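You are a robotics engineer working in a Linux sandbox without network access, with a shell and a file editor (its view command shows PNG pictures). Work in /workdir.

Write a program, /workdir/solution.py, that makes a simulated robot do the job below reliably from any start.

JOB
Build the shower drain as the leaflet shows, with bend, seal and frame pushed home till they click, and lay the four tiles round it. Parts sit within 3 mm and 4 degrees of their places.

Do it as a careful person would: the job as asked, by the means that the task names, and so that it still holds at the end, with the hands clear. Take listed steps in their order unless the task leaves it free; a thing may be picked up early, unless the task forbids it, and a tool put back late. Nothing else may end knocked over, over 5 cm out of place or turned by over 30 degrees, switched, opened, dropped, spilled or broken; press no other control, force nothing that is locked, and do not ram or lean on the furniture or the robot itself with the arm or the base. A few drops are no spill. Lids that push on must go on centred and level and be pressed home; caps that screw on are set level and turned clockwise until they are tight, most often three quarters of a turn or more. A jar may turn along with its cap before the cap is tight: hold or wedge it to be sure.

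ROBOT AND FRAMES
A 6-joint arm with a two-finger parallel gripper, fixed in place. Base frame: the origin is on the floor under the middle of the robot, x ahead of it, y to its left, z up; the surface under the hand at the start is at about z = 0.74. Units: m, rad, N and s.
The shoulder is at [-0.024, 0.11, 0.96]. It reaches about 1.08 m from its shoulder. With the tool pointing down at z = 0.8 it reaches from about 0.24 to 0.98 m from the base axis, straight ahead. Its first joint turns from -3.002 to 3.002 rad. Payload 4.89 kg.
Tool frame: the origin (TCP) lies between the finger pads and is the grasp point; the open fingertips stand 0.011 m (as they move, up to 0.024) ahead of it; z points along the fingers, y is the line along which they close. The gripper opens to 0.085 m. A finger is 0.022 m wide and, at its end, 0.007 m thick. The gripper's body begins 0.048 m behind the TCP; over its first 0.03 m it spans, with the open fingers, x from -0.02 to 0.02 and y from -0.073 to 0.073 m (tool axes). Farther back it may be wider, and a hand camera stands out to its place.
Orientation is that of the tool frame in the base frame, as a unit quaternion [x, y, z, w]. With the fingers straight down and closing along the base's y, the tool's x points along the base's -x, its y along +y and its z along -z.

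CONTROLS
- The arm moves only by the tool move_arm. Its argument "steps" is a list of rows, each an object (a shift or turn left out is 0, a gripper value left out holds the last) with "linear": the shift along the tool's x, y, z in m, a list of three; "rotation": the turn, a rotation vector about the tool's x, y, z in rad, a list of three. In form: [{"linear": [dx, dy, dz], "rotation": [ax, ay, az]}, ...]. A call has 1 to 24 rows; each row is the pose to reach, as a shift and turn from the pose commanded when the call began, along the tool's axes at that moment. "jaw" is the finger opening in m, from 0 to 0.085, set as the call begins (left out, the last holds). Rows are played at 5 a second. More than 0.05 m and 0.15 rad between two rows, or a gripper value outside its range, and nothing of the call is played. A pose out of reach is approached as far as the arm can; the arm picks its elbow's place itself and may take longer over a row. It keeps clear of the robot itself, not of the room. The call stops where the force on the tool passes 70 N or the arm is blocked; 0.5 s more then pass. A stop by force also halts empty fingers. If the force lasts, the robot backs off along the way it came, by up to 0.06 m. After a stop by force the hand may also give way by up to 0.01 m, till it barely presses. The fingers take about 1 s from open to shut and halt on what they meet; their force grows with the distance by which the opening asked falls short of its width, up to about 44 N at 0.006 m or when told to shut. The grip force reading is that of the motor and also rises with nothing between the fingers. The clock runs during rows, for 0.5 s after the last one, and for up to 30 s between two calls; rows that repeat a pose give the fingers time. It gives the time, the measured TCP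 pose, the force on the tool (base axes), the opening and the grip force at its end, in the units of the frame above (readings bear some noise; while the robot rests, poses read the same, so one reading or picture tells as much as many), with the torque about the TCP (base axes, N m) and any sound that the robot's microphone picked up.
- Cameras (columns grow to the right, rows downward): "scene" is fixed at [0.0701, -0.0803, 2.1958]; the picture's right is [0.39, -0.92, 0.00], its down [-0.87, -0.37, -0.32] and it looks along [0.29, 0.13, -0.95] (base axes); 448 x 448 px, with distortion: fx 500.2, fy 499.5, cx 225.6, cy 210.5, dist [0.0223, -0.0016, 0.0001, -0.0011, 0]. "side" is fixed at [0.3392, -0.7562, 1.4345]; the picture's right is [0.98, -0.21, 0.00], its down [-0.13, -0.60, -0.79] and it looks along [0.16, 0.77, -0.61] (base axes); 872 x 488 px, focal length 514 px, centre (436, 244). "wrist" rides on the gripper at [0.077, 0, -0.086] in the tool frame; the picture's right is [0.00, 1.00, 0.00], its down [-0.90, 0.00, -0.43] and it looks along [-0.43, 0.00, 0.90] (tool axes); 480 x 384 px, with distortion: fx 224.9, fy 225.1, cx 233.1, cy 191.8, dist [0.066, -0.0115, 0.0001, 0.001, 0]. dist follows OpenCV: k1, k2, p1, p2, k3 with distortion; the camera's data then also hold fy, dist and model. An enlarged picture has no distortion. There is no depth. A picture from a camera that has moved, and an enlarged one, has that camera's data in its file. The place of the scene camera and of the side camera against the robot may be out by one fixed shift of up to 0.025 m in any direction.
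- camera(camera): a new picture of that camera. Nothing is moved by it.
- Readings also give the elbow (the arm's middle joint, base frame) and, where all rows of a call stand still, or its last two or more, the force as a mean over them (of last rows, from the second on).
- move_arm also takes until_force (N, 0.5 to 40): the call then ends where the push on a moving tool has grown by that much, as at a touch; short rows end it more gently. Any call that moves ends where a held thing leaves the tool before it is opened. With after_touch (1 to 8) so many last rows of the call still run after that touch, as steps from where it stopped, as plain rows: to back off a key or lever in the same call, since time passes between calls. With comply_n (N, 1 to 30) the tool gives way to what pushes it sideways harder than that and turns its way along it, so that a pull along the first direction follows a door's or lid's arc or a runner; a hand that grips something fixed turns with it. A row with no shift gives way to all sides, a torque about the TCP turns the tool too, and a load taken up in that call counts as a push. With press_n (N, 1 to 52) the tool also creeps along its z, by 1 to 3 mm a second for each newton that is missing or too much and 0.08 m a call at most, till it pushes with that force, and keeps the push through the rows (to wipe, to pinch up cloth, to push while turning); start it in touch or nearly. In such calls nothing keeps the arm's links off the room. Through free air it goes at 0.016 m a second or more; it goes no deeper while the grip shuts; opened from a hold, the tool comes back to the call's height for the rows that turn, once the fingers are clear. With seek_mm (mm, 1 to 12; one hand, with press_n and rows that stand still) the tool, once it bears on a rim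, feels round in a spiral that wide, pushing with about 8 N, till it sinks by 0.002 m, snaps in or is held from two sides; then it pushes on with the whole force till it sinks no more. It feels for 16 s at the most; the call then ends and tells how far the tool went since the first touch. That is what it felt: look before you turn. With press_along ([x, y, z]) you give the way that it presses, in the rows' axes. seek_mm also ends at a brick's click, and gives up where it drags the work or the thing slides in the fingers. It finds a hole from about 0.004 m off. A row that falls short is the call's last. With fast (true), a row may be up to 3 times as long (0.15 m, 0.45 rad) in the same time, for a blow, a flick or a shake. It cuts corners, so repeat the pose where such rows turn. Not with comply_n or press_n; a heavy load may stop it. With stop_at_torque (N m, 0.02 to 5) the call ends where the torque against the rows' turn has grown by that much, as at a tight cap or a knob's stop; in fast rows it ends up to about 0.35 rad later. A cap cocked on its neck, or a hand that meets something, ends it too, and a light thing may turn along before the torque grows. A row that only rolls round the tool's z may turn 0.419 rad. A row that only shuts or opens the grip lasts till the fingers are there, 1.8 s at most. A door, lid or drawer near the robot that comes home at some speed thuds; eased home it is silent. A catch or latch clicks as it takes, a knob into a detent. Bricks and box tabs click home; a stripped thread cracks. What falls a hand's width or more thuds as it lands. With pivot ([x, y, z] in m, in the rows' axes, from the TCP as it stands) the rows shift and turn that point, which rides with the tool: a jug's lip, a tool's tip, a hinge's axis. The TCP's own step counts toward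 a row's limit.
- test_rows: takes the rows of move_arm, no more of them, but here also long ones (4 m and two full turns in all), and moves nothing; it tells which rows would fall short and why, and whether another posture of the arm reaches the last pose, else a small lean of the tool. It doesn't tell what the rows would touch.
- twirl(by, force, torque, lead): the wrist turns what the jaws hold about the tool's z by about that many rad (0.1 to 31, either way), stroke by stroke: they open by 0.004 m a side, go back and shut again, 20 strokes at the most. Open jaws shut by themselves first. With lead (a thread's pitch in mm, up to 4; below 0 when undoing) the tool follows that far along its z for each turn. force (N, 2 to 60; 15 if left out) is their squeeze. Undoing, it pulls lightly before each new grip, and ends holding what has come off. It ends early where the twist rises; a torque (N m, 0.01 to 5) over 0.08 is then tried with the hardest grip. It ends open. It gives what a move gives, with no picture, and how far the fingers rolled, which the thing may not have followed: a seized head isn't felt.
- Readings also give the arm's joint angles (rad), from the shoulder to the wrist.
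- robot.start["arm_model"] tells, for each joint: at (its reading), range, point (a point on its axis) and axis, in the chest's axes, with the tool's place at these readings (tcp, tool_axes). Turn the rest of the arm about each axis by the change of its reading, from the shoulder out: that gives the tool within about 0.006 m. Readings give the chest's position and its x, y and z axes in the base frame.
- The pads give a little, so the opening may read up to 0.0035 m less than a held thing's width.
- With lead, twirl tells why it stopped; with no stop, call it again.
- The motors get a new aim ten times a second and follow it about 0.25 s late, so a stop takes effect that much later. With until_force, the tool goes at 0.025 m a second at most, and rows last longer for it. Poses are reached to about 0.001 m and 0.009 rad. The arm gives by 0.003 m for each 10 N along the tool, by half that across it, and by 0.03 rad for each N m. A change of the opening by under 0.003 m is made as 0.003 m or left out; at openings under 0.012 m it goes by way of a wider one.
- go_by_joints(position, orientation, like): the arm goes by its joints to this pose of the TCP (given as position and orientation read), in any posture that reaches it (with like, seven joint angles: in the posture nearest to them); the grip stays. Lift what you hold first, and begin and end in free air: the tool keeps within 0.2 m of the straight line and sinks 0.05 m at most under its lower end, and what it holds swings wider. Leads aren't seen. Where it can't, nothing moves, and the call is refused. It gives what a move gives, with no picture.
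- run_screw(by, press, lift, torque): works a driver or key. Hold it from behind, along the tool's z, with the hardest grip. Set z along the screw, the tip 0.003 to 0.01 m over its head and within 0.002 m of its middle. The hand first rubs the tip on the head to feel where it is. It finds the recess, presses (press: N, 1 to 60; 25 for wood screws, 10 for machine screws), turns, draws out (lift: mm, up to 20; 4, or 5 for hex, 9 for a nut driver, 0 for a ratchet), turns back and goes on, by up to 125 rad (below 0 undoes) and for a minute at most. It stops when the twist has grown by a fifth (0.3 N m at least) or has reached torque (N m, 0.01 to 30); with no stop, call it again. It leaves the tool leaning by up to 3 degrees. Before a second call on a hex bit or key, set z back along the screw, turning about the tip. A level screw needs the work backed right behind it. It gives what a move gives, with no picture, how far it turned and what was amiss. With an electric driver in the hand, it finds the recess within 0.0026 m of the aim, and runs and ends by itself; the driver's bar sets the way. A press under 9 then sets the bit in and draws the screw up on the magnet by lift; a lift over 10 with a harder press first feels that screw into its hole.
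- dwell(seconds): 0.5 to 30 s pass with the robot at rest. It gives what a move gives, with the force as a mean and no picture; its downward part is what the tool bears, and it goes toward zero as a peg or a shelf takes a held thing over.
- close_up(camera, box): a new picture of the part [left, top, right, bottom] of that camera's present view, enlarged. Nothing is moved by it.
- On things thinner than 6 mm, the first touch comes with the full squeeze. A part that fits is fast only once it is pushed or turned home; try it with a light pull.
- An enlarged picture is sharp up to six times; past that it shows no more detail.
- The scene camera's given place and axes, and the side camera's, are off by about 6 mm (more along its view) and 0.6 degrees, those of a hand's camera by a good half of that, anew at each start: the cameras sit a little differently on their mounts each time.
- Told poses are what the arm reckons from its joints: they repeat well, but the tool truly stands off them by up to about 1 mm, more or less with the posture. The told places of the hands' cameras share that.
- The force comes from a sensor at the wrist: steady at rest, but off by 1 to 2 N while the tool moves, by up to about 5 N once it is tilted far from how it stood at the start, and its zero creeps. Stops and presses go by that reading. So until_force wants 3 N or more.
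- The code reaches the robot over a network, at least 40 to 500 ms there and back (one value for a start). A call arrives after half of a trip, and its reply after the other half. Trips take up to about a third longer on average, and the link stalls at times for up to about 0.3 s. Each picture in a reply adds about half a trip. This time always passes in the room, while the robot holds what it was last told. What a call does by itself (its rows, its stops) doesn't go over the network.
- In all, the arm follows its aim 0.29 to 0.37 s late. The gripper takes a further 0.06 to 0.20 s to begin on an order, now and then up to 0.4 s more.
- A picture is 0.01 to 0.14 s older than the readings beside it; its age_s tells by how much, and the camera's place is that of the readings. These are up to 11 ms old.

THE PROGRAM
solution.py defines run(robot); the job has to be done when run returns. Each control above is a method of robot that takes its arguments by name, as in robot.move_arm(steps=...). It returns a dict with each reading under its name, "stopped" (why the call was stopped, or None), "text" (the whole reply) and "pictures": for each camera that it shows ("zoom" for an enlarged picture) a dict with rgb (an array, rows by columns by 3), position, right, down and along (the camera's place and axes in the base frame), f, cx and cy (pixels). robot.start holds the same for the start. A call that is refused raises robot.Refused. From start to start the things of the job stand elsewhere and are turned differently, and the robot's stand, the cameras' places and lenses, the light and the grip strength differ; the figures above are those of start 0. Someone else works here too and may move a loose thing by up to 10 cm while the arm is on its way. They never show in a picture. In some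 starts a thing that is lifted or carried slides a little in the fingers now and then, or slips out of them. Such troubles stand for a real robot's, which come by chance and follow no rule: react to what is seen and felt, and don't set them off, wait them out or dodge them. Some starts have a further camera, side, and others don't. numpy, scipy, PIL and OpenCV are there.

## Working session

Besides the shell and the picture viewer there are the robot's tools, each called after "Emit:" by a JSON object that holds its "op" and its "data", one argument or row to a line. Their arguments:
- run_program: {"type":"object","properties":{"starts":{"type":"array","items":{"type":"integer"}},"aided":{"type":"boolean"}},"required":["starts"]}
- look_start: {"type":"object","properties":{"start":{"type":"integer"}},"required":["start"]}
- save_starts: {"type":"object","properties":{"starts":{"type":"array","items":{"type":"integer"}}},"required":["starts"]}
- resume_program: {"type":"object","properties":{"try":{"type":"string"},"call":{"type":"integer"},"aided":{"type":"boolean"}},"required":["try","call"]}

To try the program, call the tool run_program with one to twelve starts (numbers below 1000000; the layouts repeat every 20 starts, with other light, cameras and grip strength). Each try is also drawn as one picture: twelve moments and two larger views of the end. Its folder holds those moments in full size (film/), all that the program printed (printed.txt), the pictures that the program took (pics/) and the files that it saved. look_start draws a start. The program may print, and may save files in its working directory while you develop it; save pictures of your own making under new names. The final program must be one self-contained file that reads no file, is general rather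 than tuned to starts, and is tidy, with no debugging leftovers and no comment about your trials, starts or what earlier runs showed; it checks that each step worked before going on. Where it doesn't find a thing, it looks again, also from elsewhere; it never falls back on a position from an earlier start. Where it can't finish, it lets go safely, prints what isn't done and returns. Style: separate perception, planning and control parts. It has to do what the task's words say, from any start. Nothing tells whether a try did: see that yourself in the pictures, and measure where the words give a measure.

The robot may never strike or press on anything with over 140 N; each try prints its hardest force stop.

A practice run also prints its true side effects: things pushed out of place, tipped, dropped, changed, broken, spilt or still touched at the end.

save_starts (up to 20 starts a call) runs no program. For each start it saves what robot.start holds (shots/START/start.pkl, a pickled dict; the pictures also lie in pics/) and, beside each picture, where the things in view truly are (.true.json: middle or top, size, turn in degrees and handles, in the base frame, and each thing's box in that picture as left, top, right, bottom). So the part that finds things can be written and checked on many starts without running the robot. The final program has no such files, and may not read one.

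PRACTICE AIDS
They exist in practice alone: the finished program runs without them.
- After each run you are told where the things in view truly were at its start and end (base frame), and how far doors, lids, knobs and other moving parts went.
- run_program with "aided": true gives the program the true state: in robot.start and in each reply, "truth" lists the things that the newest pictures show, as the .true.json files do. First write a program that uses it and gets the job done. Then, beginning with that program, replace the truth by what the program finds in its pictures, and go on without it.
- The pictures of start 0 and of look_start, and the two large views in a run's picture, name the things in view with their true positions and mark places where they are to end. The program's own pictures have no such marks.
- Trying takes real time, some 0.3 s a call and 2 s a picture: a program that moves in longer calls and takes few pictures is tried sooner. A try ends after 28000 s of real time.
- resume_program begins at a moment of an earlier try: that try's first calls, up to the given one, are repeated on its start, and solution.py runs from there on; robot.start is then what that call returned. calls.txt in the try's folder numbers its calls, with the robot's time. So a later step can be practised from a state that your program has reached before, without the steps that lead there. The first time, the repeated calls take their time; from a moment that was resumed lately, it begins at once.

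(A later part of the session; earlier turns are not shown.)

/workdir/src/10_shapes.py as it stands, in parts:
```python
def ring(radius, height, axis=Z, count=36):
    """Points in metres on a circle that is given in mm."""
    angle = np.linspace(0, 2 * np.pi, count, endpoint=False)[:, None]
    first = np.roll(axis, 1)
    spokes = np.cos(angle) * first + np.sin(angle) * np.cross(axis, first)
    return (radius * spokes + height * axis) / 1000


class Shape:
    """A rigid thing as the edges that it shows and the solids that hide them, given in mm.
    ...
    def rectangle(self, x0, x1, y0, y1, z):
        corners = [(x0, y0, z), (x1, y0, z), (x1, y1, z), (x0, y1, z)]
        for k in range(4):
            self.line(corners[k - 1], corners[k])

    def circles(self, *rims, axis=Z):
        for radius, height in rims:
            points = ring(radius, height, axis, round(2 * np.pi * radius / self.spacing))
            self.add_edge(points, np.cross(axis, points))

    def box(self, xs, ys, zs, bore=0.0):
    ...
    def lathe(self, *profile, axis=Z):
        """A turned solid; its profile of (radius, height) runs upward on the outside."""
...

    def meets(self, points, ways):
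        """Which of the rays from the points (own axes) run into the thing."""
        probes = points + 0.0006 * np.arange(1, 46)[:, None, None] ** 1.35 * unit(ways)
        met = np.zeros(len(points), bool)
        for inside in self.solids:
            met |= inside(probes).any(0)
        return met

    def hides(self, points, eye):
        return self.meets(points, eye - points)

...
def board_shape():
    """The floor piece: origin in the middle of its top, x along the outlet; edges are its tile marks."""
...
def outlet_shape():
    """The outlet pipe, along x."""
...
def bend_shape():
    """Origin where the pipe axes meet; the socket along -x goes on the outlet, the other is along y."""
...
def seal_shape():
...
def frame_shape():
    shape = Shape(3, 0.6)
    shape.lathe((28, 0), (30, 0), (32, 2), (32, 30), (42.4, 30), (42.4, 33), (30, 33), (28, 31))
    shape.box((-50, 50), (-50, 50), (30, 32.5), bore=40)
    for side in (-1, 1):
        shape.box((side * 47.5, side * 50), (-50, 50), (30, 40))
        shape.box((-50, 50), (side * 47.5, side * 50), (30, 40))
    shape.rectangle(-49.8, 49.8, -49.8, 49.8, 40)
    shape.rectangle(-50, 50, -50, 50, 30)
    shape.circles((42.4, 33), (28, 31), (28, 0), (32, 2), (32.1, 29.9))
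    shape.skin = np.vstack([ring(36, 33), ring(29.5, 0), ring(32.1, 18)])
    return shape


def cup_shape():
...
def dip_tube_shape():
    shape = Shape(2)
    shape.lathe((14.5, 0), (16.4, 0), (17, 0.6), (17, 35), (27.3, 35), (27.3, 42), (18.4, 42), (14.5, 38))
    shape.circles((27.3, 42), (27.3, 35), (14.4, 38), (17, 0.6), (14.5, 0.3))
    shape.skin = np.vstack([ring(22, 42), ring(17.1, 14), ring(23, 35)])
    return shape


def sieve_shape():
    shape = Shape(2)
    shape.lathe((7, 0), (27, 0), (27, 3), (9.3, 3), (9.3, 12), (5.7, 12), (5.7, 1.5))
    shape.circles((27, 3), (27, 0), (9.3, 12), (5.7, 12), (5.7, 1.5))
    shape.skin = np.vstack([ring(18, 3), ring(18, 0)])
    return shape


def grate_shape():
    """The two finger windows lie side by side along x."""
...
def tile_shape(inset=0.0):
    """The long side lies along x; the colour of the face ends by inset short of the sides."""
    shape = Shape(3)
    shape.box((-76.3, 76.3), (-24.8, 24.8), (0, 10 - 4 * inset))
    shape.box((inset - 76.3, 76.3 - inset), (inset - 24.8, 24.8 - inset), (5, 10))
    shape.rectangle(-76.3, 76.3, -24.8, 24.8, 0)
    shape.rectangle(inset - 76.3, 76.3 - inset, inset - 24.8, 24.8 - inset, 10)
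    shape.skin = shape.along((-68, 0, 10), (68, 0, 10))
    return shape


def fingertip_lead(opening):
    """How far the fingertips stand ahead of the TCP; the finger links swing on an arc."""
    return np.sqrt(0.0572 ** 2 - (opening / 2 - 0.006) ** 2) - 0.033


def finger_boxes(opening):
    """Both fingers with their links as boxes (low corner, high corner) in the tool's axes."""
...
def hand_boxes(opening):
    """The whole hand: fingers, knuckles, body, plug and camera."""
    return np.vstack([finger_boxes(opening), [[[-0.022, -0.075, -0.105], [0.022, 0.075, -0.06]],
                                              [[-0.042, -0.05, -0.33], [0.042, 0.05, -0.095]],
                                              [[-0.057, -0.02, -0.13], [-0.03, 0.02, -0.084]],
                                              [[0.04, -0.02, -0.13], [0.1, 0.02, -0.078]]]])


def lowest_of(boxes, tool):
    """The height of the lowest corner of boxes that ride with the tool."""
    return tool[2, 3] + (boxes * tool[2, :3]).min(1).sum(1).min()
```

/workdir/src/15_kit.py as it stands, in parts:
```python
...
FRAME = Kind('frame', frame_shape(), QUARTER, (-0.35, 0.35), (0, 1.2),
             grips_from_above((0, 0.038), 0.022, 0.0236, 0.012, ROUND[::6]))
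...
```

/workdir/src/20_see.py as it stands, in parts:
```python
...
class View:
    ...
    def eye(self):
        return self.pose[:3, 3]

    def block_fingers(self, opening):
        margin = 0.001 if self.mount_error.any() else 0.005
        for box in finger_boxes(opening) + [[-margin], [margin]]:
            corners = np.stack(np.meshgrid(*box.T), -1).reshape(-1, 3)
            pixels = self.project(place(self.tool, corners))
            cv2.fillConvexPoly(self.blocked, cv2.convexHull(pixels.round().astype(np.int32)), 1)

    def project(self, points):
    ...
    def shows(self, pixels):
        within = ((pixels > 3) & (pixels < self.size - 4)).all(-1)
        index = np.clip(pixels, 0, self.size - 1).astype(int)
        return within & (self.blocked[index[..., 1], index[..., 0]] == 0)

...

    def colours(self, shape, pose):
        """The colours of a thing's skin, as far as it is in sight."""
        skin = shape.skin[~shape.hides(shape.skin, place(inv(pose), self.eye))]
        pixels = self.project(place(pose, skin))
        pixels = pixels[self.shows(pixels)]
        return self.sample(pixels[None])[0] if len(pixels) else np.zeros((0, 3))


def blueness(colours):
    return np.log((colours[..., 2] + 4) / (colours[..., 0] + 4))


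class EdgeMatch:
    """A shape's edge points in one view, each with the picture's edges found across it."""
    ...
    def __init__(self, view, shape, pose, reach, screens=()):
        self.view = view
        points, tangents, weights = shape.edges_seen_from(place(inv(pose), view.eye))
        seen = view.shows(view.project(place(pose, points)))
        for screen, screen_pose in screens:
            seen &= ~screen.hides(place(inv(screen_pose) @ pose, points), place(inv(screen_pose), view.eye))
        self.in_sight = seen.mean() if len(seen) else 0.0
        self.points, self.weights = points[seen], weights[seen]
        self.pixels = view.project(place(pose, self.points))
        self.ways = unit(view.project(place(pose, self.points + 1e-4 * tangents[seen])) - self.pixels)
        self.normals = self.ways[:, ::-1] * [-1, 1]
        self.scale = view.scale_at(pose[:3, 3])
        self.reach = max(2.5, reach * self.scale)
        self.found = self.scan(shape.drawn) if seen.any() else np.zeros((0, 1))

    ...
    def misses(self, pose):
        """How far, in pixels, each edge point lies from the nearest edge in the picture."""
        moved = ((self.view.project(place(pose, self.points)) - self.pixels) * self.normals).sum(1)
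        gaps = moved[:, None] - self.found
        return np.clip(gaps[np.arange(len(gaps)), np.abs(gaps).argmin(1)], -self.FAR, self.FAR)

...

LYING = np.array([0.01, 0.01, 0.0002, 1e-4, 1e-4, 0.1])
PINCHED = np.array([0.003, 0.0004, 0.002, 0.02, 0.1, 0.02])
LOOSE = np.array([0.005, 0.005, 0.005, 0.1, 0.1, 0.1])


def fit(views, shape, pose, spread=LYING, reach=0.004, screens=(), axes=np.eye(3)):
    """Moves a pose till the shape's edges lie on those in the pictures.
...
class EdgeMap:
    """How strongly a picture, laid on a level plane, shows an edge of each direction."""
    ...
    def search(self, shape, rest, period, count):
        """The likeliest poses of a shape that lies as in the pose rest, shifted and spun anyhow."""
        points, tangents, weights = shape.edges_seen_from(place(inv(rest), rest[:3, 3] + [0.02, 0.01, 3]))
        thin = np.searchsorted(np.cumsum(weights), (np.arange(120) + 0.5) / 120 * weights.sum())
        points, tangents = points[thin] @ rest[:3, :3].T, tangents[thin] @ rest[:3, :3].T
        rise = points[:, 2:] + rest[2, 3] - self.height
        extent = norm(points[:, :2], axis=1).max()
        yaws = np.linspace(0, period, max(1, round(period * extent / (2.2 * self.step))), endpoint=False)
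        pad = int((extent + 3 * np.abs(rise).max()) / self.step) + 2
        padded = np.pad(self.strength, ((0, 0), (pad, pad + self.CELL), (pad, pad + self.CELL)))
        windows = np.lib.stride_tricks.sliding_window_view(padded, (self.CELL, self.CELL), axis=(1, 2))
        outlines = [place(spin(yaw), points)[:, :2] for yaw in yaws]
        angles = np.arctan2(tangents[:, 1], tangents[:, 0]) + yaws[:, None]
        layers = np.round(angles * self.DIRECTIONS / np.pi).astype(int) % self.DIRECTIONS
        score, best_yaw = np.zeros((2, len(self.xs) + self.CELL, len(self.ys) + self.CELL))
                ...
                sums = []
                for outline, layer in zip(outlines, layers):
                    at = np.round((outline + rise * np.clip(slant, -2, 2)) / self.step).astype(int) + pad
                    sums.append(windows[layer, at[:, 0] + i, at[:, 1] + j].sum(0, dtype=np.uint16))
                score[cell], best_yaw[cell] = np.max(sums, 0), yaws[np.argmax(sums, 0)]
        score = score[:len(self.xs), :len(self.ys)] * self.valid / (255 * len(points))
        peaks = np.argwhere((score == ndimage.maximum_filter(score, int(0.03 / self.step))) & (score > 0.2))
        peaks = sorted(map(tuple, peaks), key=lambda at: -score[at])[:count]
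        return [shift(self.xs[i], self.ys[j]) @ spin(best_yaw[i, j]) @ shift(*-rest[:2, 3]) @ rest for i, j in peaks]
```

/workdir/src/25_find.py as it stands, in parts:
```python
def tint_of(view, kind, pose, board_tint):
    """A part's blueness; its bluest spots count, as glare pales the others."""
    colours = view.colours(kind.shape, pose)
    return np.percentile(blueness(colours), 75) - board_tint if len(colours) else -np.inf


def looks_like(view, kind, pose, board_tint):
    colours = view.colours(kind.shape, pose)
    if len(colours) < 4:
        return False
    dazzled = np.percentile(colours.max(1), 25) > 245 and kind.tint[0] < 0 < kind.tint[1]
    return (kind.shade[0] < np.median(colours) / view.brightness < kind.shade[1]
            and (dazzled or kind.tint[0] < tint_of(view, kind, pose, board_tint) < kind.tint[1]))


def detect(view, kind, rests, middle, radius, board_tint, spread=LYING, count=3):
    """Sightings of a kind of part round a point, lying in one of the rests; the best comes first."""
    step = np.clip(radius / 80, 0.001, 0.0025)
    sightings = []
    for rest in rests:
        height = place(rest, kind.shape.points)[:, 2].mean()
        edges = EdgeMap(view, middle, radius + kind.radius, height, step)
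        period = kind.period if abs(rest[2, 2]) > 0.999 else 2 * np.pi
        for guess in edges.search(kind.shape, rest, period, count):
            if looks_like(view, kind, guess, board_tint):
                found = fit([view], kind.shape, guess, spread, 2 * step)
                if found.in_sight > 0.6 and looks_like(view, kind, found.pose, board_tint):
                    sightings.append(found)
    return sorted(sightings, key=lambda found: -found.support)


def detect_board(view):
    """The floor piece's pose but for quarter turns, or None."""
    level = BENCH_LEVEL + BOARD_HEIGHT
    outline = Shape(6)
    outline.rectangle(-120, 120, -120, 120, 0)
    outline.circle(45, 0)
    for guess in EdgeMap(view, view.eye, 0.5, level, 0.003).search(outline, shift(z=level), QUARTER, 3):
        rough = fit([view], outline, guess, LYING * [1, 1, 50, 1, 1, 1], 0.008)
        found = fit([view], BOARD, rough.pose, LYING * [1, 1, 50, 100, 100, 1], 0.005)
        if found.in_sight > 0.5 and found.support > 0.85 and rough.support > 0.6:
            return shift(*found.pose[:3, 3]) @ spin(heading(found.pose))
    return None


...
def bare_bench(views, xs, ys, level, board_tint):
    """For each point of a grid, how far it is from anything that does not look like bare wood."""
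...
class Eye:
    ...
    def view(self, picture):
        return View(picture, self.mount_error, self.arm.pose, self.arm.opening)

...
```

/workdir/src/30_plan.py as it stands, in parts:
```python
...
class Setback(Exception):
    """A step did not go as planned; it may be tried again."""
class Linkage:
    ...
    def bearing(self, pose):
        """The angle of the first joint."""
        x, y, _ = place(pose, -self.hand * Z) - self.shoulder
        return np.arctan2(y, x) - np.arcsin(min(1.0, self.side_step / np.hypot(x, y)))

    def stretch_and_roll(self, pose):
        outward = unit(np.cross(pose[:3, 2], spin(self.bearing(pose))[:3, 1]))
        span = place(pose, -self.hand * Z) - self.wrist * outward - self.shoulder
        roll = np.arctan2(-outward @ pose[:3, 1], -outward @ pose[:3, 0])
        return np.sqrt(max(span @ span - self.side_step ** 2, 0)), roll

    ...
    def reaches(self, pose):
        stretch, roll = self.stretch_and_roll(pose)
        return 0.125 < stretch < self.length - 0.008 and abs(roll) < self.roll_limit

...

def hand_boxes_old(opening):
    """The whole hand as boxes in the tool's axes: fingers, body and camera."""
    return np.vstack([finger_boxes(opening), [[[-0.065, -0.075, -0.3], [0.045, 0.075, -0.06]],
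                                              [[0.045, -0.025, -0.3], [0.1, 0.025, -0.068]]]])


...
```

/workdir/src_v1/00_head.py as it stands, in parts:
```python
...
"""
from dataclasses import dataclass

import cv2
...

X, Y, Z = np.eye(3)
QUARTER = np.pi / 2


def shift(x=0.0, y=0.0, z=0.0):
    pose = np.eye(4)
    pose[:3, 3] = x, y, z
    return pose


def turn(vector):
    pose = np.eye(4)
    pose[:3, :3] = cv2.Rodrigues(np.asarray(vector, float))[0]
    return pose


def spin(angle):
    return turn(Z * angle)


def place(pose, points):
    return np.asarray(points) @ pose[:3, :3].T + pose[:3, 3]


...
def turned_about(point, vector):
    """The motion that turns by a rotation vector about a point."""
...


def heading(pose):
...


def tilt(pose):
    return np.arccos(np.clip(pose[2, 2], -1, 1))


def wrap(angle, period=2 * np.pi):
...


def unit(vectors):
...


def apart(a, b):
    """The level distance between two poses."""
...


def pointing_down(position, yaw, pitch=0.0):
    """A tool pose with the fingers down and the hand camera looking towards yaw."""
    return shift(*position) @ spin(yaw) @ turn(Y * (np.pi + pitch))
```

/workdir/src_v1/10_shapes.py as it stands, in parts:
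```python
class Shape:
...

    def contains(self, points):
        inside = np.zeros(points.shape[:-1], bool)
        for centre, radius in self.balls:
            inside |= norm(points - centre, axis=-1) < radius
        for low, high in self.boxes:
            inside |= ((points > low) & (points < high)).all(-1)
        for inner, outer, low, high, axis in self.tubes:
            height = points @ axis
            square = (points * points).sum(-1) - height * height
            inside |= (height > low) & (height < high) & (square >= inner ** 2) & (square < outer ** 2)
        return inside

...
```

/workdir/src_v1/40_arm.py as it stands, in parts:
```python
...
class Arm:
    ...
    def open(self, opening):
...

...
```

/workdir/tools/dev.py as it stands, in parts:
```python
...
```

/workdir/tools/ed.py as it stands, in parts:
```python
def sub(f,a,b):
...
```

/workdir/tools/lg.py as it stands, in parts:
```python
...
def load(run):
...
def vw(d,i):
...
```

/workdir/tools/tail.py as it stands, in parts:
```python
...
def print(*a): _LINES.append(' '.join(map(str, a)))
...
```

View /workdir/tmp/a.png

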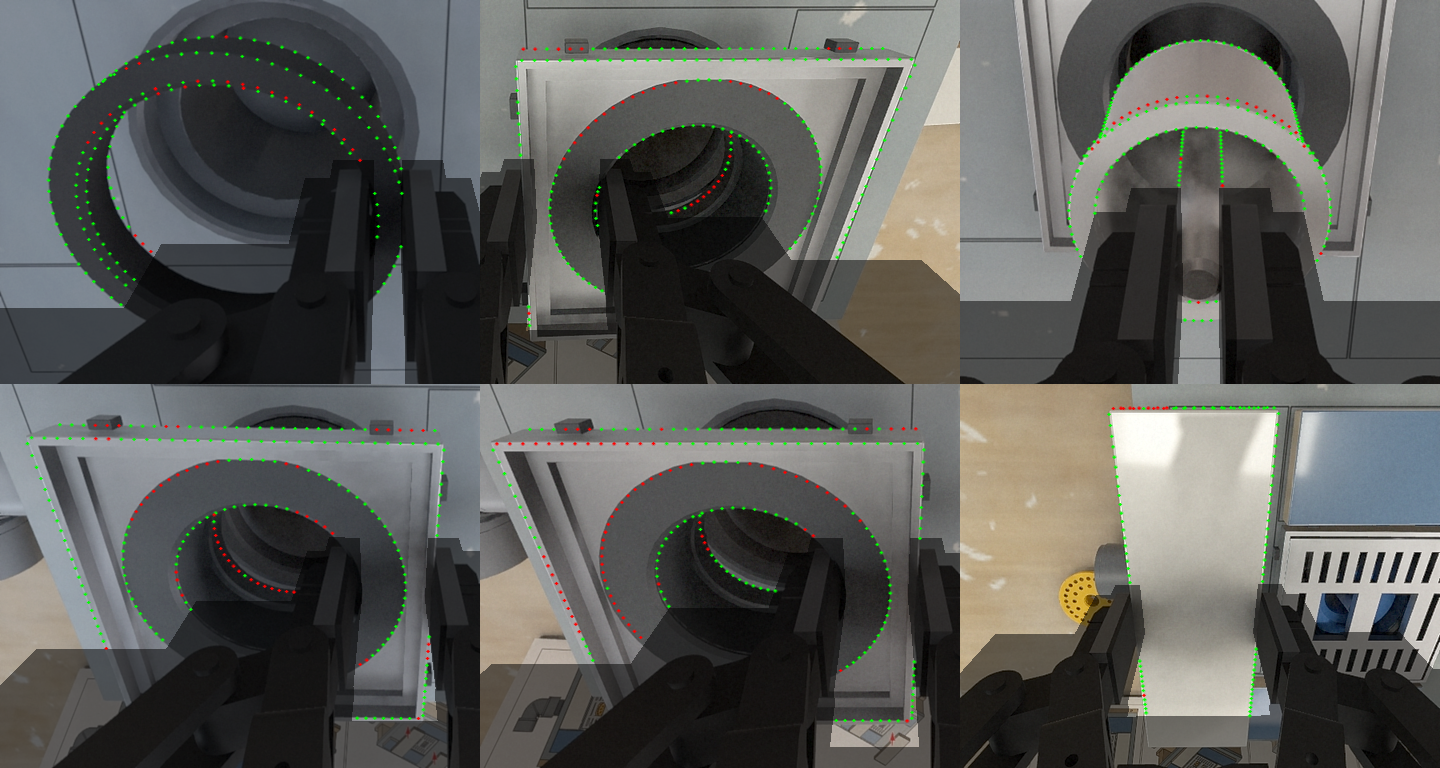

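```bash
cd /workdir; cat > tmp/t11.py <<'EOF'
exec(open('tools/lg.py').read())
D=[load(r) for r in ['010_start0']+[f'011_start{s}' for s in range(1,9)]]
V=[]
for d in D:
    for i,l in enumerate(d['log']):
        if l['kind'] is FRAME and l.get('result') is not None: V.append([vw(d,i),l['result'],l['who']])
def mk(p):
    fr,fz,br,bz,top,bot,lr,lz=p
    shape = Shape(3, 0.6)
    shape.lathe((lr, lz), (30, 0), (32, 2), (32, 30), (fr, 30), (fr, fz), (br+max(fz-bz,0), fz), (br, min(bz,fz)))
    shape.box((-bot, bot), (-bot, bot), (30, fz-.1), bore=40)
    for side in (-1, 1):
        shape.box((side * 47.5, side * top), (-top, top), (30, 40)); shape.box((-top, top), (side * 47.5, side * top), (30, 40))
    shape.rectangle(-top, top, -top, top, 40); shape.rectangle(-bot, bot, -bot, bot, 30)
    shape.circles((fr, fz), (br, min(bz,fz)), (lr, lz))
    return shape
def score(p,upd=False):
    sh=mk(p); S=[]; Q=[]
    for e in V:
        f=fit([e[0]],sh,e[1],LOOSE*0.3,0.0015); m=EdgeMatch(e[0],sh,f.pose,0.001)
        S.append(np.average(np.exp(-(m.misses(f.pose)/m.scale/0.0004)**2),weights=m.weights)); Q.append(f.support)
        if upd: e[1]=f.pose
    if upd: print(np.round(p,2),round(np.mean(S),3),{w:np.round(sorted(q for q,e in zip(Q,V) if e[2]==w)[:4],2).tolist() for w in ('look_closely','check_hold','inspect')})
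    return np.mean(S)
p=np.array([42.4,33,28,31,49.8,50,28,0.]); score(p,True)
for q in ([42.8,32,28,32,49.8,50,28,0.],[43,31.5,28,31.5,49.8,50,28,0.],[43,32,28,32,50,50,28,0.]): print(q,score(np.array(q)))
p=np.array([42.8,32,28,32,49.8,50,28,0.]); best=score(p,True)
for step in (0.4,0.2):
    for j in range(8):
        for sg in (1,-1):
            q=p.copy(); q[j]+=sg*step*(2 if j in(1,3,7) else 0.6); s=score(q)
            if s>best: best,p=s,q; break
    best=score(p,True)
EOF
time python3 tmp/t11.py
```

```text
[42.4 33.  28.  31.  49.8 50.  28.   0. ] 0.697 {'look_closely': [0.86, 0.86, 0.87, 0.88], 'check_hold': [0.61, 0.72, 0.74, 0.77], 'inspect': [0.62, 0.77, 0.79, 0.8]}
[42.8, 32, 28, 32, 49.8, 50, 28, 0.0] 0.7078330815035465
[43, 31.5, 28, 31.5, 49.8, 50, 28, 0.0] 0.6980115192845741
[43, 32, 28, 32, 50, 50, 28, 0.0] 0.6924891198945335
[42.8 32.  28.  32.  49.8 50.  28.   0. ] 0.708 {'look_closely': [0.85, 0.86, 0.88, 0.88], 'check_hold': [0.71, 0.74, 0.75, 0.77], 'inspect': [0.66, 0.8, 0.81, 0.82]}
[42.8  32.   27.76 31.2  49.8  50.   28.24  0.8 ] 0.744 {'look_closely': [0.9, 0.91, 0.92, 0.92], 'check_hold': [0.77, 0.79, 0.79, 0.8], 'inspect': [0.7, 0.82, 0.86, 0.87]}
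[42.8  32.4  27.88 30.8  49.92 50.12 28.36  0.8 ] 0.767 {'look_closely': [0.9, 0.91, 0.92, 0.92], 'check_hold': [0.81, 0.81, 0.82, 0.85], 'inspect': [0.71, 0.78, 0.83, 0.86]}
real	2m7.187s
user	2m4.816s
sys	0m2.504s
```

```bash
cd /workdir; python3 - <<'EOF'
exec(open('tools/ed.py').read())
f='src/10_shapes.py'
sub(f,"shape.lathe((28, 0), (30, 0), (32, 2), (32, 30), (42.4, 30), (42.4, 33), (30, 33), (28, 31))","shape.lathe((28.2, 0.8), (30, 0), (32, 2), (32, 30), (42.8, 30), (42.8, 32.3), (29.4, 32.3), (27.9, 30.8))")
sub(f,"(30, 32.5), bore=40)","(30, 32.2), bore=40)")
sub(f,"shape.rectangle(-49.8, 49.8, -49.8, 49.8, 40)","shape.rectangle(-49.9, 49.9, -49.9, 49.9, 40)")
sub(f,"shape.circles((42.4, 33), (28, 31), (28, 0), (32, 2), (32.1, 29.9))","shape.circles((42.8, 32.3), (27.9, 30.8), (28.2, 0.8), (32, 2), (32.1, 29.9))")
sub(f,"ring(36, 33), ring(29.5, 0)","ring(36, 32.3), ring(29.5, 0)")
sub(f,"    shape.skin = shape.along((-68, 0, 10), (68, 0, 10))\n","    shape.skin = np.vstack([shape.along((-68, 0, height), (68, 0, height)) for height in (0, 10)])\n")
f='src/00_head.py'
sub(f,'''    """A tool pose with the fingers down and the hand camera looking towards yaw."""
    return shift(*position) @ spin(yaw) @ turn(Y * (np.pi + pitch))
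''','''    """A tool pose with the fingers down and the hand camera looking towards yaw; pitch lifts the camera."""
    return shift(*position) @ spin(yaw) @ turn(Y * (np.pi + pitch))


def yaw_of(tool):
    return heading(tool @ turn(-np.pi * Y))


def lean_of(tool):
    return np.pi - tilt(tool)
''')
sub(f,"X, Y, Z = np.eye(3)\n","X, Y, Z = np.eye(3)\nORIGIN = np.zeros(3)\n")
sub(f,"from dataclasses import dataclass\n","from dataclasses import dataclass, field\nfrom itertools import product\n")
f='src/20_see.py'
sub(f,'''LYING = np.array([0.01, 0.01, 0.0002, 1e-4, 1e-4, 0.1])
PINCHED = np.array([0.003, 0.0004, 0.002, 0.02, 0.1, 0.02])
''','''LYING = np.array([0.01, 0.01, 0.0002, 1e-4, 1e-4, 0.1])
HELD_FAST = np.array([0.001, 0.0006, 0.0001, 0.015, 0.002, 0.015])
SLID = np.array([0.004, 0.0006, 0.004, 0.03, 0.1, 0.02])
''')
sub(f,'''"""The likeliest poses of a shape that lies as in the pose rest, shifted and spun anyhow."""''','''"""The best scores and poses of a shape that lies as in the pose rest, shifted and spun anyhow."""''')
sub(f,'''        points, tangents = points[thin] @ rest[:3, :3].T, tangents[thin] @ rest[:3, :3].T
        rise = points[:, 2:] + rest[2, 3] - self.height
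''','''        rest = shift(*-place(rest, points).mean(0)[:2]) @ rest
        points, tangents = place(rest, points[thin]), tangents[thin] @ rest[:3, :3].T
        rise = points[:, 2:] - self.height
''')
sub(f,'''        return [shift(self.xs[i], self.ys[j]) @ spin(best_yaw[i, j]) @ shift(*-rest[:2, 3]) @ rest for i, j in peaks]
''','''        return [(score[i, j], shift(self.xs[i], self.ys[j]) @ spin(best_yaw[i, j]) @ rest) for i, j in peaks]
''')
s=open('src/25_find.py').read()
i=s.index('def detect_board')
s='''def tint_of(view, kind, pose, board_tint):
    """A part's blueness; its bluest spots count, as glare pales the others."""
    colours = view.colours(kind.shape, pose)
    return np.percentile(blueness(colours), 75) - board_tint if len(colours) else -np.inf


def looks_like(view, kind, pose, board_tint, screens=()):
    """Whether a good share of the spots where a part's skin would be have its colour."""
    colours = view.colours(kind.shape, pose, screens)
    if len(colours) < 4:
        return False
    low, high = kind.back_tint if kind.back_tint and place(inv(pose), view.eye)[2] < 0 else kind.tint
    dazzled = np.percentile(colours.max(1), 25) > 245 and low < 0 < high
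    return (kind.shade[0] < np.median(colours) / view.brightness < kind.shade[1]
            and (dazzled or low < np.percentile(blueness(colours), 75) - board_tint < high))


def propose(view, kind, rests, middle, radius, board_tint, count):
    """Rough poses of a kind of part round a point, lying in one of the rests; the likeliest come first."""
    step = np.clip(radius / 80, 0.001, 0.0025)
    maps, scored = {}, []
    for rest in rests:
        height = round(place(rest, kind.shape.points)[:, 2].mean(), 2)
        if height not in maps:
            maps[height] = EdgeMap(view, middle, radius + kind.radius, height, step)
        period = kind.period if abs(rest[2, 2]) > 0.999 else 2 * np.pi
        scored += maps[height].search(kind.shape, rest, period, count)
    scored.sort(key=lambda entry: -entry[0])
    return [pose for _, pose in scored if looks_like(view, kind, pose, board_tint)]


def detect(view, kind, rests, middle, radius, board_tint, count):
    """Sightings of a kind of part that stands upright round a point; the best comes first."""
    reach = np.clip(radius / 40, 0.002, 0.005)
    sightings = [fit([view], kind.shape, guess, LYING, reach)
                 for guess in propose(view, kind, rests, middle, radius, board_tint, count)]
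    return sorted((found for found in sightings if found.in_sight > 0.6 and looks_like(view, kind, found.pose, board_tint)),
                  key=lambda found: -found.support)


def find_in_hand(view, kind, hold):
    """The sighting of a held part; it counts as having slid only if that fits clearly better."""
    tool = view.tool
    fast = fit([view], kind.shape, tool @ inv(hold), HELD_FAST, 0.002, axes=tool[:3, :3])
    best = fast
    for pitch, aside, down in product((0, 0.14, -0.14), (0, 0.005, -0.005), (0, 0.004, 0.008, 0.012, 0.016)):
        if best.support > 0.85:
            break
        guess = tool @ shift(aside, 0, down) @ turned_about(0.015 * Z, pitch * Y) @ inv(hold)
        found = fit([view], kind.shape, guess, SLID, 0.003, axes=tool[:3, :3])
        if found.support > max(best.support, fast.support + 0.12):
            best = found
    return best


'''+s[i:]
open('src/25_find.py','w').write(s)
sub('src/20_see.py','''    def colours(self, shape, pose):
        """The colours of a thing's skin, as far as it is in sight."""
        skin = shape.skin[~shape.hides(shape.skin, place(inv(pose), self.eye))]
        pixels = self.project(place(pose, skin))
        pixels = pixels[self.shows(pixels)]
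''','''    def sees(self, points, screens):
        """Which points lie in the picture and behind none of the screens (each a shape and its pose)."""
        seen = self.shows(self.project(points))
        for shape, pose in screens:
            seen &= ~shape.hides(place(inv(pose), points), place(inv(pose), self.eye))
        return seen

    def colours(self, shape, pose, screens=()):
        """The colours of a thing's skin, as far as it is in sight."""
        skin = place(pose, shape.skin)
        pixels = self.project(skin[self.sees(skin, [(shape, pose), *screens])])
''')
sub('src/20_see.py','''        seen = view.shows(view.project(place(pose, points)))
        for screen, screen_pose in screens:
            seen &= ~screen.hides(place(inv(screen_pose) @ pose, points), place(inv(screen_pose), view.eye))
''','''        seen = view.sees(place(pose, points), screens)
''')
sub('src/10_shapes.py','''    def meets(self, points, ways):
        """Which of the rays from the points (own axes) run into the thing."""
        probes = points + 0.0006 * np.arange(1, 46)[:, None, None] ** 1.35 * unit(ways)
        met = np.zeros(len(points), bool)
        for inside in self.solids:
            met |= inside(probes).any(0)
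        return met
''','''    def contains(self, points):
        return np.any([np.zeros(points.shape[:-1], bool)] + [inside(points) for inside in self.solids], axis=0)

    def meets(self, points, ways):
        """Which of the rays from the points (own axes) run into the thing."""
        return self.contains(points + 0.0006 * np.arange(1, 46)[:, None, None] ** 1.35 * unit(ways)).any(0)
''')
EOF
cat > src/15_kit.py <<'EOF'
@dataclass(eq=False)
class Pinch:
    """A place on a part where the fingers can hold it."""
    pose: np.ndarray  # in the part's axes; the fingers close along its y
    width: float  # what the opening reads when the part is held
    depth: float  # how far the fingertips reach past it
    fits: bool  # whether the part can go to its seat when held there from straight above

    @property
    def opening(self):
        return self.width + (0.012 if self.fits else 0.016)


def pinches(centre, width, depth, turns=(0.0,), rolls=(0.0,), fits=False):
    """Pinches (in mm), spun about the part's axis by the turns and about their own x by the rolls."""
    return [Pinch(spin(angle) @ shift(*np.divide(centre, 1000)) @ turn(roll * X), width / 1000, depth / 1000, fits)
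            for angle, roll in product(turns, rolls)]


ANY = (-np.inf, np.inf)


@dataclass(eq=False)
class Kind:
    name: str
    shape: Shape
    period: float  # the spin after which it looks the same; 0 if it is round
    pinches: list
    tint: tuple = ANY  # the range of its blueness, against that of the floor piece
    back_tint: tuple = None  # the same for its underside, if that differs
    shade: tuple = ANY  # the range of its brightness, against that of the picture
    stands_on: tuple = (0.0,)  # the heights over the bench at which it may be laid out
    reversible: bool = False  # whether it is the same when turned over
    snaps: bool = False

    @property
    def middle(self):
        return (self.shape.hull.min(0) + self.shape.hull.max(0)) / 2

    @property
    def radius(self):
        return norm(self.shape.hull - self.middle, axis=1).max()

    def resting(self, level, attitude=np.eye(4)):
        """The pose in which it lies, in this attitude, on a surface at this level."""
        return shift(z=level - place(attitude, self.shape.hull)[:, 2].min()) @ attitude

    def spins(self):
        """The spins about its own axis that leave it as it is."""
        return np.arange(0, 2 * np.pi - 1e-6, self.period or np.pi / 12)

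    def attitudes(self):
        """The ways in which it may lie after a fall, evenly spread."""
        return [turn(lean * Y) @ spin(angle)
                for lean in np.arange(7 if self.reversible else 13) * np.pi / 12
                for angle in np.linspace(0, self.period, max(1, 2 * round(1.5 * self.period * np.sin(lean))),
                                         endpoint=False)]


ROUND = np.arange(24) * np.pi / 12
HALF_ROUND = ROUND[:12]
TILE_PINCHES = [pinch for x in (0, -15, 15, -35, 35, -55, 55) for pinch in pinches((x, 0, 7), 50, 5.7, fits=abs(x) < 20)]
BISCUIT = (-0.6, -0.24)

BEND = Kind('bend', bend_shape(), 2 * np.pi,
            pinches((-44, 0, 0), 50, 14, fits=True) + pinches((-44, 0, 0), 50, 12, (0, -QUARTER), HALF_ROUND[::2]),
            tint=(-0.25, 0.25), shade=(0.3, 1.7), reversible=True, snaps=True)
SEAL = Kind('seal', seal_shape(), 0, pinches((0, 35.3, 9), 9, 6.5, ROUND, fits=True),
            shade=(0, 0.62), snaps=True)
FRAME = Kind('frame', frame_shape(), QUARTER,
             pinches((0, 38, 28), 23.6, 8, ROUND[::6], fits=True) + pinches((0, 0, 12), 64, 6, HALF_ROUND),
             tint=(-0.35, 0.35), shade=(0, 1.2), snaps=True)
CUP = Kind('trap cup', cup_shape(), 0,
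           pinches((0, 0, 58), 10, 11.5, HALF_ROUND, fits=True) + pinches((0, 0, 22), 52, 8, HALF_ROUND),
           tint=(-0.42, 0.25), shade=(0.7, np.inf))
DIP_TUBE = Kind('dip tube', dip_tube_shape(), 0,
                pinches((0, 0, 38.5), 54.5, 10, HALF_ROUND, fits=True) + pinches((0, 0, 14), 34, 8, HALF_ROUND),
                tint=(0.3, np.inf))
SIEVE = Kind('sieve', sieve_shape(), 0,
             pinches((0, 0, 9), 18.6, 5, HALF_ROUND, fits=True) + pinches((0, 0, 1.5), 54, 8, HALF_ROUND),
             tint=(-np.inf, -0.8))
GRATE = Kind('grate', grate_shape(), np.pi, pinches((0, 0, 3), 12, 3.8, [QUARTER], fits=True),
             stands_on=(0.018, 0.0), reversible=True)
BLUE_TILE = Kind('blue tile', tile_shape(0.25), np.pi, TILE_PINCHES, (0.1, np.inf), BISCUIT, (0.3, np.inf))
WHITE_TILE = Kind('white tile', tile_shape(), np.pi, TILE_PINCHES, (-0.24, 0.1), BISCUIT, (0.7, np.inf))
TILE = Kind('tile', tile_shape(), np.pi, TILE_PINCHES, (-0.3, np.inf), BISCUIT, (0.4, np.inf))
TILES = (BLUE_TILE, WHITE_TILE)

BOARD, OUTLET = board_shape(), outlet_shape()
BENCH_LEVEL = 0.74
BOARD_HEIGHT = 0.082
OUTLET_PLACE = shift(z=-0.046)
TILE_PLACE = shift(0.078, -0.0265) @ spin(QUARTER)

# The leaflet's steps in their order, each with the part's place in the floor piece's axes.
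LEAFLET = [(BEND, shift(0.1945) @ OUTLET_PLACE),
           (SEAL, shift(z=-0.012)),
           (FRAME, shift(z=-0.030)),
           (CUP, shift(z=-0.062)),
           (DIP_TUBE, shift(z=-0.051)),
           (SIEVE, shift(z=-0.009)),
           (GRATE, shift(z=0.005)),
           (BLUE_TILE, spin(QUARTER) @ TILE_PLACE),
           (BLUE_TILE, spin(-QUARTER) @ TILE_PLACE),
           (WHITE_TILE, TILE_PLACE),
           (WHITE_TILE, spin(np.pi) @ TILE_PLACE)]


EOF
python3 - <<'EOF'
s=open('/workdir/src/30_plan.py').read()
s=s[:s.index('def hand_boxes_old')]
a='''    def stretch_and_roll(self, pose):
        outward = unit(np.cross(pose[:3, 2], spin(self.bearing(pose))[:3, 1]))
        span = place(pose, -self.hand * Z) - self.wrist * outward - self.shoulder
'''
b='''    def wrist_joints(self, pose):
        """Where the three wrist joints lie, from the hand to the forearm."""
        sideways = spin(self.bearing(pose))[:3, 1]
        last = place(pose, -self.hand * Z)
        middle = last - self.wrist * unit(np.cross(pose[:3, 2], sideways))
        return np.array([last, middle, middle - self.side_step * sideways])

    def stretch_and_roll(self, pose):
        last, middle, _ = self.wrist_joints(pose)
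        outward, span = last - middle, middle - self.shoulder
'''
assert a in s; s=s.replace(a,b)
s+='''def way_up(tool):
    """The steepest direction in which open fingers leave what lies between them."""
    return unit(Z - tool[2, 1] * tool[:3, 1])


def hand_clearance(tool, opening, points):
    """The gap between the points and the hand, as it comes down to a pose; gaps ahead of it count more."""
    boxes = hand_boxes(opening)
    local = place(inv(tool), points)
    local = local[(np.abs(local[:, 1]) < 0.085) & (np.abs(local[:, 0]) < 0.16) & (local[:, 2] < 0.03)]
    gap = 0.01
    for back in (0.0, 0.007, 0.015, 0.03, 0.05):
        moved = (local - back * way_up(tool) @ tool[:3, :3])[:, None]
        outside = np.maximum(boxes[:, 0] - moved, moved - boxes[:, 1]) * [1, 1, 5]
        gap = outside.max(2).min(initial=gap)
    return gap


def level_gap(points, others):
    """The least distance, seen from above, between two sets of points."""
    return KDTree(others[:, :2]).query(points[:, :2])[0].min() if len(others) else np.inf


@dataclass(eq=False)
class Part:
    kind: Kind
    seat: np.ndarray  # where it belongs
    pose: np.ndarray = None  # where it was last seen or let go
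    tumbled: bool = False  # it has fallen and has not been seen since
    clicked: bool = False
    done: bool = False
    failed_grips: list = field(default_factory=list)

    @property
    def hull(self):
        return place(self.pose, self.kind.shape.hull)

    @property
    def middle(self):
        return place(self.pose, self.kind.middle)

    @property
    def offset(self):
        """The way from its seat to it, in the seat's axes."""
        return place(inv(self.seat), self.middle) - self.kind.middle

    @property
    def twist(self):
        return wrap(heading(inv(self.seat) @ self.pose), self.kind.period) if self.kind.period else 0.0

    def within(self, distance, degrees):
        """Whether it is this near to its seat."""
        return norm(self.offset) < distance and np.hypot(tilt(self.pose), self.twist) < np.radians(degrees)


@dataclass(eq=False)
class Grip:
    tool: np.ndarray
    pinch: Pinch
    fits: bool  # whether the part can go to its seat with it
    cost: float


class Bench:
    """What is known of the bench."""

    def __init__(self, board, tint):
        self.board, self.tint = board, tint
        self.top = board[2, 3]
        self.level = self.top - BOARD_HEIGHT
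        self.parts = [Part(kind, board @ seat) for kind, seat in LEAFLET]
        self.outlet = place(board @ OUTLET_PLACE, OUTLET.hull)
        self.fixed = np.vstack([place(board, BOARD.hull), self.outlet])
        self.grate_rest = np.zeros((0, 3))
        self.views = []

    def part(self, kind):
        return next(part for part in self.parts if part.kind is kind)

    def others(self, part):
        return [other for other in self.parts if other is not part and other.pose is not None]

    def obstacles(self, part):
        return np.vstack([self.fixed] + [other.hull for other in self.others(part)])

    def screens(self, part):
        """What may hide a part from the camera."""
        frame = self.part(FRAME)
        return [(BOARD, self.board)] + ([(FRAME.shape, frame.pose)] if frame.done and part is not frame else [])

    def over_board(self, point, margin=0.0):
        return np.abs(place(inv(self.board), point)[:2]).max() < 0.12 + margin

    def ground(self, points):
        """The height, under each point, of the bench or of the leaflet that leans behind the floor piece."""
        along, behind, _ = place(inv(self.board), points).T
        return self.level + np.clip(1.37 * (behind - 0.125), 0, 0.28) * (np.abs(along) < 0.29)

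    def allows(self, part, pose):
        """Whether a part can be there: borne by something, inside nothing, and not its twin."""
        hull = place(pose, part.kind.shape.hull)
        height = hull[:, 2].min() - self.level
        borne = (height < 0.025 or (hull[:, 2] < self.ground(hull)).any()
                 or KDTree(self.obstacles(part)).query(hull)[0].min() < 0.007)
        sunk = BOARD.contains(place(inv(self.board), hull) + ring(2.5, 2.5, count=4)[:, None]).all(0).mean()
        twins = [other for other in self.others(part) if other.kind is part.kind or other.done and other.kind in TILES]
        taken = part.kind in TILES and any(norm(twin.middle - place(pose, TILE.middle)) < 0.008 for twin in twins)
        return height > -0.004 and borne and sunk < 0.04 and not taken

    def levelled(self, part):
        """The part's pose, set straight if it stands upright on the bench or on the floor piece; else None."""
        for level in [self.level + height for height in part.kind.stands_on] + [self.top]:
            if tilt(part.pose) < 0.045 and abs(part.pose[2, 3] - level) < 0.0018:
                upright = spin(heading(part.pose))
                return shift(*(part.middle - place(upright, part.kind.middle))[:2], level) @ upright
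        return None

    def bend_room(self):
        """The points that the bend and the fingers round it pass on their way onto the outlet."""
        seat = self.part(BEND).seat
        fingers = [(x, y, 0) for x in np.arange(-0.06, -0.025, 0.005) for y in np.arange(-0.046, 0.05, 0.004)]
        points = np.vstack([BEND.shape.hull, fingers])
        return np.vstack([place(seat @ shift(x), points) for x in np.arange(0, 0.041, 0.008)])

    def in_way_of_bend(self):
        """The parts that have to go before the bend can be fitted; the outermost comes first."""
        room = self.bend_room()
        blocking = [part for part in self.others(self.part(BEND)) if level_gap(part.hull, room) < 0.01]
        return sorted(blocking, key=lambda part: -norm(part.middle - self.outlet.mean(0)))


class Planner:
    """Chooses grips, places and ways that are in reach and clear of everything."""

    PITCHES = np.radians(np.arange(-128, 129, 8))
    PITCH_RANGE = (-0.85, 1.1)  # within it the hand clears a bench on which the fingers work

    def __init__(self, bench, linkage):
        self.bench, self.linkage = bench, linkage

    def clearance(self, tool, opening, points):
        """The room round the hand; none if it is out of reach, or if the hand or the wrist comes too low."""
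        corners = place(tool, corners_of(hand_boxes(opening)))
        margins = np.where(corners_of(hand_boxes(opening))[:, 2] < -0.03, 0.004, -0.001)
        joints = self.linkage.wrist_joints(tool)
        if (not self.linkage.reaches(tool) or (corners[:, 2] < self.bench.ground(corners) + margins).any()
                or (joints[:, 2] < self.bench.ground(joints + 0.06 * self.bench.board[:3, 1]) + 0.085).any()
                or norm(points[:, None] - joints, axis=2).min() < 0.085):
            return 0.0
        return hand_clearance(tool, opening, points)

    def effort(self, tool, hand):
        """How awkward a tool pose is for the last joint."""
        roll = self.linkage.roll(tool)
        return 0.05 * abs(roll - self.linkage.roll(hand)) + 0.03 * abs(roll) + max(abs(roll) - 2.5, 0)

    def grips(self, part, pose, hand):
        """All grips on a part in this pose that keep the fingertips off what it lies on."""
        bench = self.bench
        for pinch in part.kind.pinches:
            centre = pose @ pinch.pose
            if abs(centre[2, 1]) > 0.65:
                continue
            on_board = bench.over_board(centre[:3, 3]) and apart(centre, bench.board) > 0.02
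            floor = bench.top if on_board else bench.level
            boxes, lead = finger_boxes(pinch.width), fingertip_lead(pinch.width)
            for yaw, pitch, short in product((0, np.pi), self.PITCHES, (0, 0.003, 0.006)):
                tool = centre @ pointing_down(ORIGIN, yaw, pitch) @ shift(z=pinch.depth - short - lead)
                lean = lean_of(tool)
                if lean > self.PITCH_RANGE[1] + 0.07:
                    continue
                tool = shift(*way_up(tool) * max(floor + 0.001 - lowest_of(boxes, tool), 0)) @ tool
                aside, _, ahead = place(inv(tool), centre[:3, 3])
                if abs(aside) > 0.006 or ahead > lead - 0.001 or not self.linkage.reaches(tool):
                    continue
                fits = (pinch.fits and pitch == 0
                        and self.choose_spin(part.kind, part.seat, inv(pose) @ tool, hand) is not None)
                left_over = abs(pitch - np.clip(pitch, *self.PITCH_RANGE))
                failed = sum(np.abs(tool - other).max() < 0.15 and apart(tool, other) < 0.01
                             for other in part.failed_grips)
                cost = (0 if fits else 1.2 + 0.5 * (abs(pitch) - left_over) ** 2 + 5 * left_over) + 0.5 * failed
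                cost += lean ** 2 + 80 * (pinch.depth - lead + ahead) + self.effort(tool, hand)
                yield Grip(tool, pinch, fits, cost + 15 * norm(pinch.pose[:2, 3] - part.kind.middle[:2]))

    def choose_grip(self, part, hand, pose=None):
        """The grip that brings a part nearest to its seat and has room for the hand, or None."""
        pose = part.pose if pose is None else pose
        around, own = self.bench.obstacles(part), place(pose, part.kind.shape.hull)
        best = None
        for grip in sorted(self.grips(part, pose, hand), key=lambda grip: grip.cost):
            if best and grip.cost >= best.cost:
                break
            room = self.clearance(grip.tool, grip.pinch.opening, around)
            grip.cost += 150 * max(0.006 - room, 0)
            if room > 0.0005 and hand_clearance(grip.tool, grip.pinch.opening, own) > 0.001:
                if best is None or grip.cost < best.cost:
                    best = grip
        return best

    def choose_spin(self, kind, goal, hold, hand):
        """Of the part's poses that look like the goal, the handiest for this hold, or None."""
        poses = [goal @ spin(angle) for angle in kind.spins()]
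        return min((pose for pose in poses if self.linkage.reaches(pose @ hold)), default=None,
                   key=lambda pose: self.effort(pose @ hold, hand) + max(abs(self.linkage.roll(pose @ hold)) - 2, 0))

    def slides_freely(self, part, way):
        """Whether a part can be shifted by a level way without running into anything."""
        hull, around = part.hull, self.bench.obstacles(part)
        beside = KDTree(around[around[:, 2] > hull[:, 2].min() + 0.003])
        room = min(0.004, beside.query(hull)[0].min() - 0.001)
        return all(beside.query(hull + share * way)[0].min() >= room for share in (0.25, 0.5, 0.75, 1))

    def way_out(self, part):
        """The shortest level shift that frees a part from under the outlet, the bend or the floor piece."""
        bench, hull, bend = self.bench, part.hull, self.bench.part(BEND)
        roof = np.vstack([bench.fixed] + ([bend.hull] if bend.done else []))
        roof = roof[roof[:, 2] > hull[:, 2].max()]
        if apart(part.pose, bench.board) < 0.06 or level_gap(hull, roof) > 0.005:
            return ORIGIN
        for way in np.vstack([ring(length, 0, count=24) for length in range(5, 90, 5)]):
            if level_gap(hull + way, roof) > 0.007 and self.slides_freely(part, way):
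                return way
        return 0.02 * unit((part.middle - bench.board[:3, 3]) * [1, 1, 0])

    def choose_drag(self, part, hand):
        """A pose of the shut fingers on a part, and a level way after which it can be gripped."""
        hull, around = part.hull, self.bench.obstacles(part)
        spot = hull[np.argmax(hull[:, 2] - 0.3 * norm(hull[:, :2] - part.middle[:2], axis=1))]
        tools = [pointing_down(spot + 0.011 * abs(np.sin(pitch)) * Z, yaw, pitch) @ shift(z=-fingertip_lead(0))
                 for pitch, yaw in product((0, 0.3, 0.6, 0.9), ROUND)]
        tools.sort(key=lambda tool: lean_of(tool) + self.effort(tool, hand))
        tools = [tool for tool in tools if self.clearance(shift(z=0.002) @ tool, 0, around) > 0.003]
        for length in (20, 45, 80):
            ways = [way for way in ring(length + 12, 0, count=12) if self.slides_freely(part, way)]
            for way in sorted(ways, key=lambda way: abs(norm((part.middle + way)[:2]) - 0.6)):
                tool = next((tool for tool in tools if self.linkage.reaches(shift(*way) @ tool)), None)
                stays = self.bench.over_board(part.middle + way, -0.01) or hull[:, 2].min() < self.bench.top - 0.01
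                if tool is not None and stays and self.choose_grip(part, hand, shift(*unit(way) * length / 1000) @ part.pose):
                    return tool, way
        raise Setback('the fingers cannot get at it')

    def free_spots(self, part, room):
        """Bare spots in easy reach and with this much room, among the other parts; nearest first."""
        bench = self.bench
        xs, ys = np.arange(0.0, 0.9, 0.004), np.arange(-0.9, 0.9, 0.004)
        bare = bare_bench(bench.views, xs, ys, bench.level, bench.tint)[::5, ::5]
        spots = np.stack(np.meshgrid(xs[::5], ys[::5], [bench.level], indexing='ij'), -1)[:, :, 0][bare > 0.75 * room]
        taken = KDTree(np.vstack([bench.obstacles(part), bench.bend_room(), bench.grate_rest])[:, :2])
        distance = norm(spots[:, :2], axis=1)
        behind = place(inv(bench.board), spots)[:, 1]
        spots = spots[(taken.query(spots[:, :2])[0] > room) & (distance > 0.4) & (distance < 0.8)
                      & (behind < 0.12 - room)]
        return spots[np.argsort(norm(spots - part.middle, axis=1))]

    def most_upright(self, kind, hold, opening):
        """The tool pose that brings a held part as upright onto the bench as the hand allows."""
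        level, boxes = self.bench.level, hand_boxes(opening + 0.016)
        for angle in np.sign(hold[2, 0]) * np.radians(np.arange(0, 130, 3)):
            pose = kind.resting(level, turn(-angle * hold[:3, 1]))
            tool = shift(*-place(pose, kind.middle)[:2]) @ pose @ hold
            drop = max(level + 0.0005 - lowest_of(finger_boxes(opening), tool), 0)
            tool = shift(z=drop) @ tool
            if drop < 0.006 and lean_of(tool) < 1.2 and lowest_of(boxes[-4:], tool) > level + 0.004:
                break
        return tool

    def places_aside(self, part, hold, opening, hand):
        """Tool poses at which the held part can be set down, the nearest first."""
        upright = self.most_upright(part.kind, hold, opening)
        around = self.bench.obstacles(part)
        for room in (0.035, 0.015):
            for spot in self.free_spots(part, part.kind.radius + room):
                tools = [shift(*spot[:2]) @ spin(angle) @ upright for angle in ROUND]
                for tool in sorted(tools, key=lambda tool: self.effort(tool, hand)):
                    if self.clearance(tool, opening + 0.016, around) > 0.008:
                        yield tool
                        break

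    def search_points(self, start):
        """Points all over the bench, the nearest to a start first."""
        grid = [(x, y, -BOARD_HEIGHT) for x in np.arange(-0.8, 0.81, 0.2) for y in (0.2, 0.0, -0.2, -0.4)]
        points = place(self.bench.board, grid)
        distance = norm(points[:, :2], axis=1)
        return sorted(points[(distance > 0.25) & (distance < 1.05)], key=lambda point: norm(point - start))


'''
open('/workdir/src/30_plan.py','w').write(s)
exec(open('/workdir/tools/ed.py').read())
sub('src/10_shapes.py','''def lowest_of(boxes, tool):
    """The height of the lowest corner of boxes that ride with the tool."""
    return tool[2, 3] + (boxes * tool[2, :3]).min(1).sum(1).min()
''','''def corners_of(boxes):
    return np.vstack([boxes[:, ends, [0, 1, 2]] for ends in product((0, 1), repeat=3)])


def lowest_of(boxes, tool):
    """The height of the lowest corner of boxes that ride with the tool."""
    return tool[2, 3] + (boxes * tool[2, :3]).min(1).sum(1).min()
''')
sub('src/20_see.py','''            corners = np.stack(np.meshgrid(*box.T), -1).reshape(-1, 3)
            pixels = self.project(place(self.tool, corners))
''','''            pixels = self.project(place(self.tool, corners_of(box[None])))
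''')
EOF
```

```text
(no output)
```

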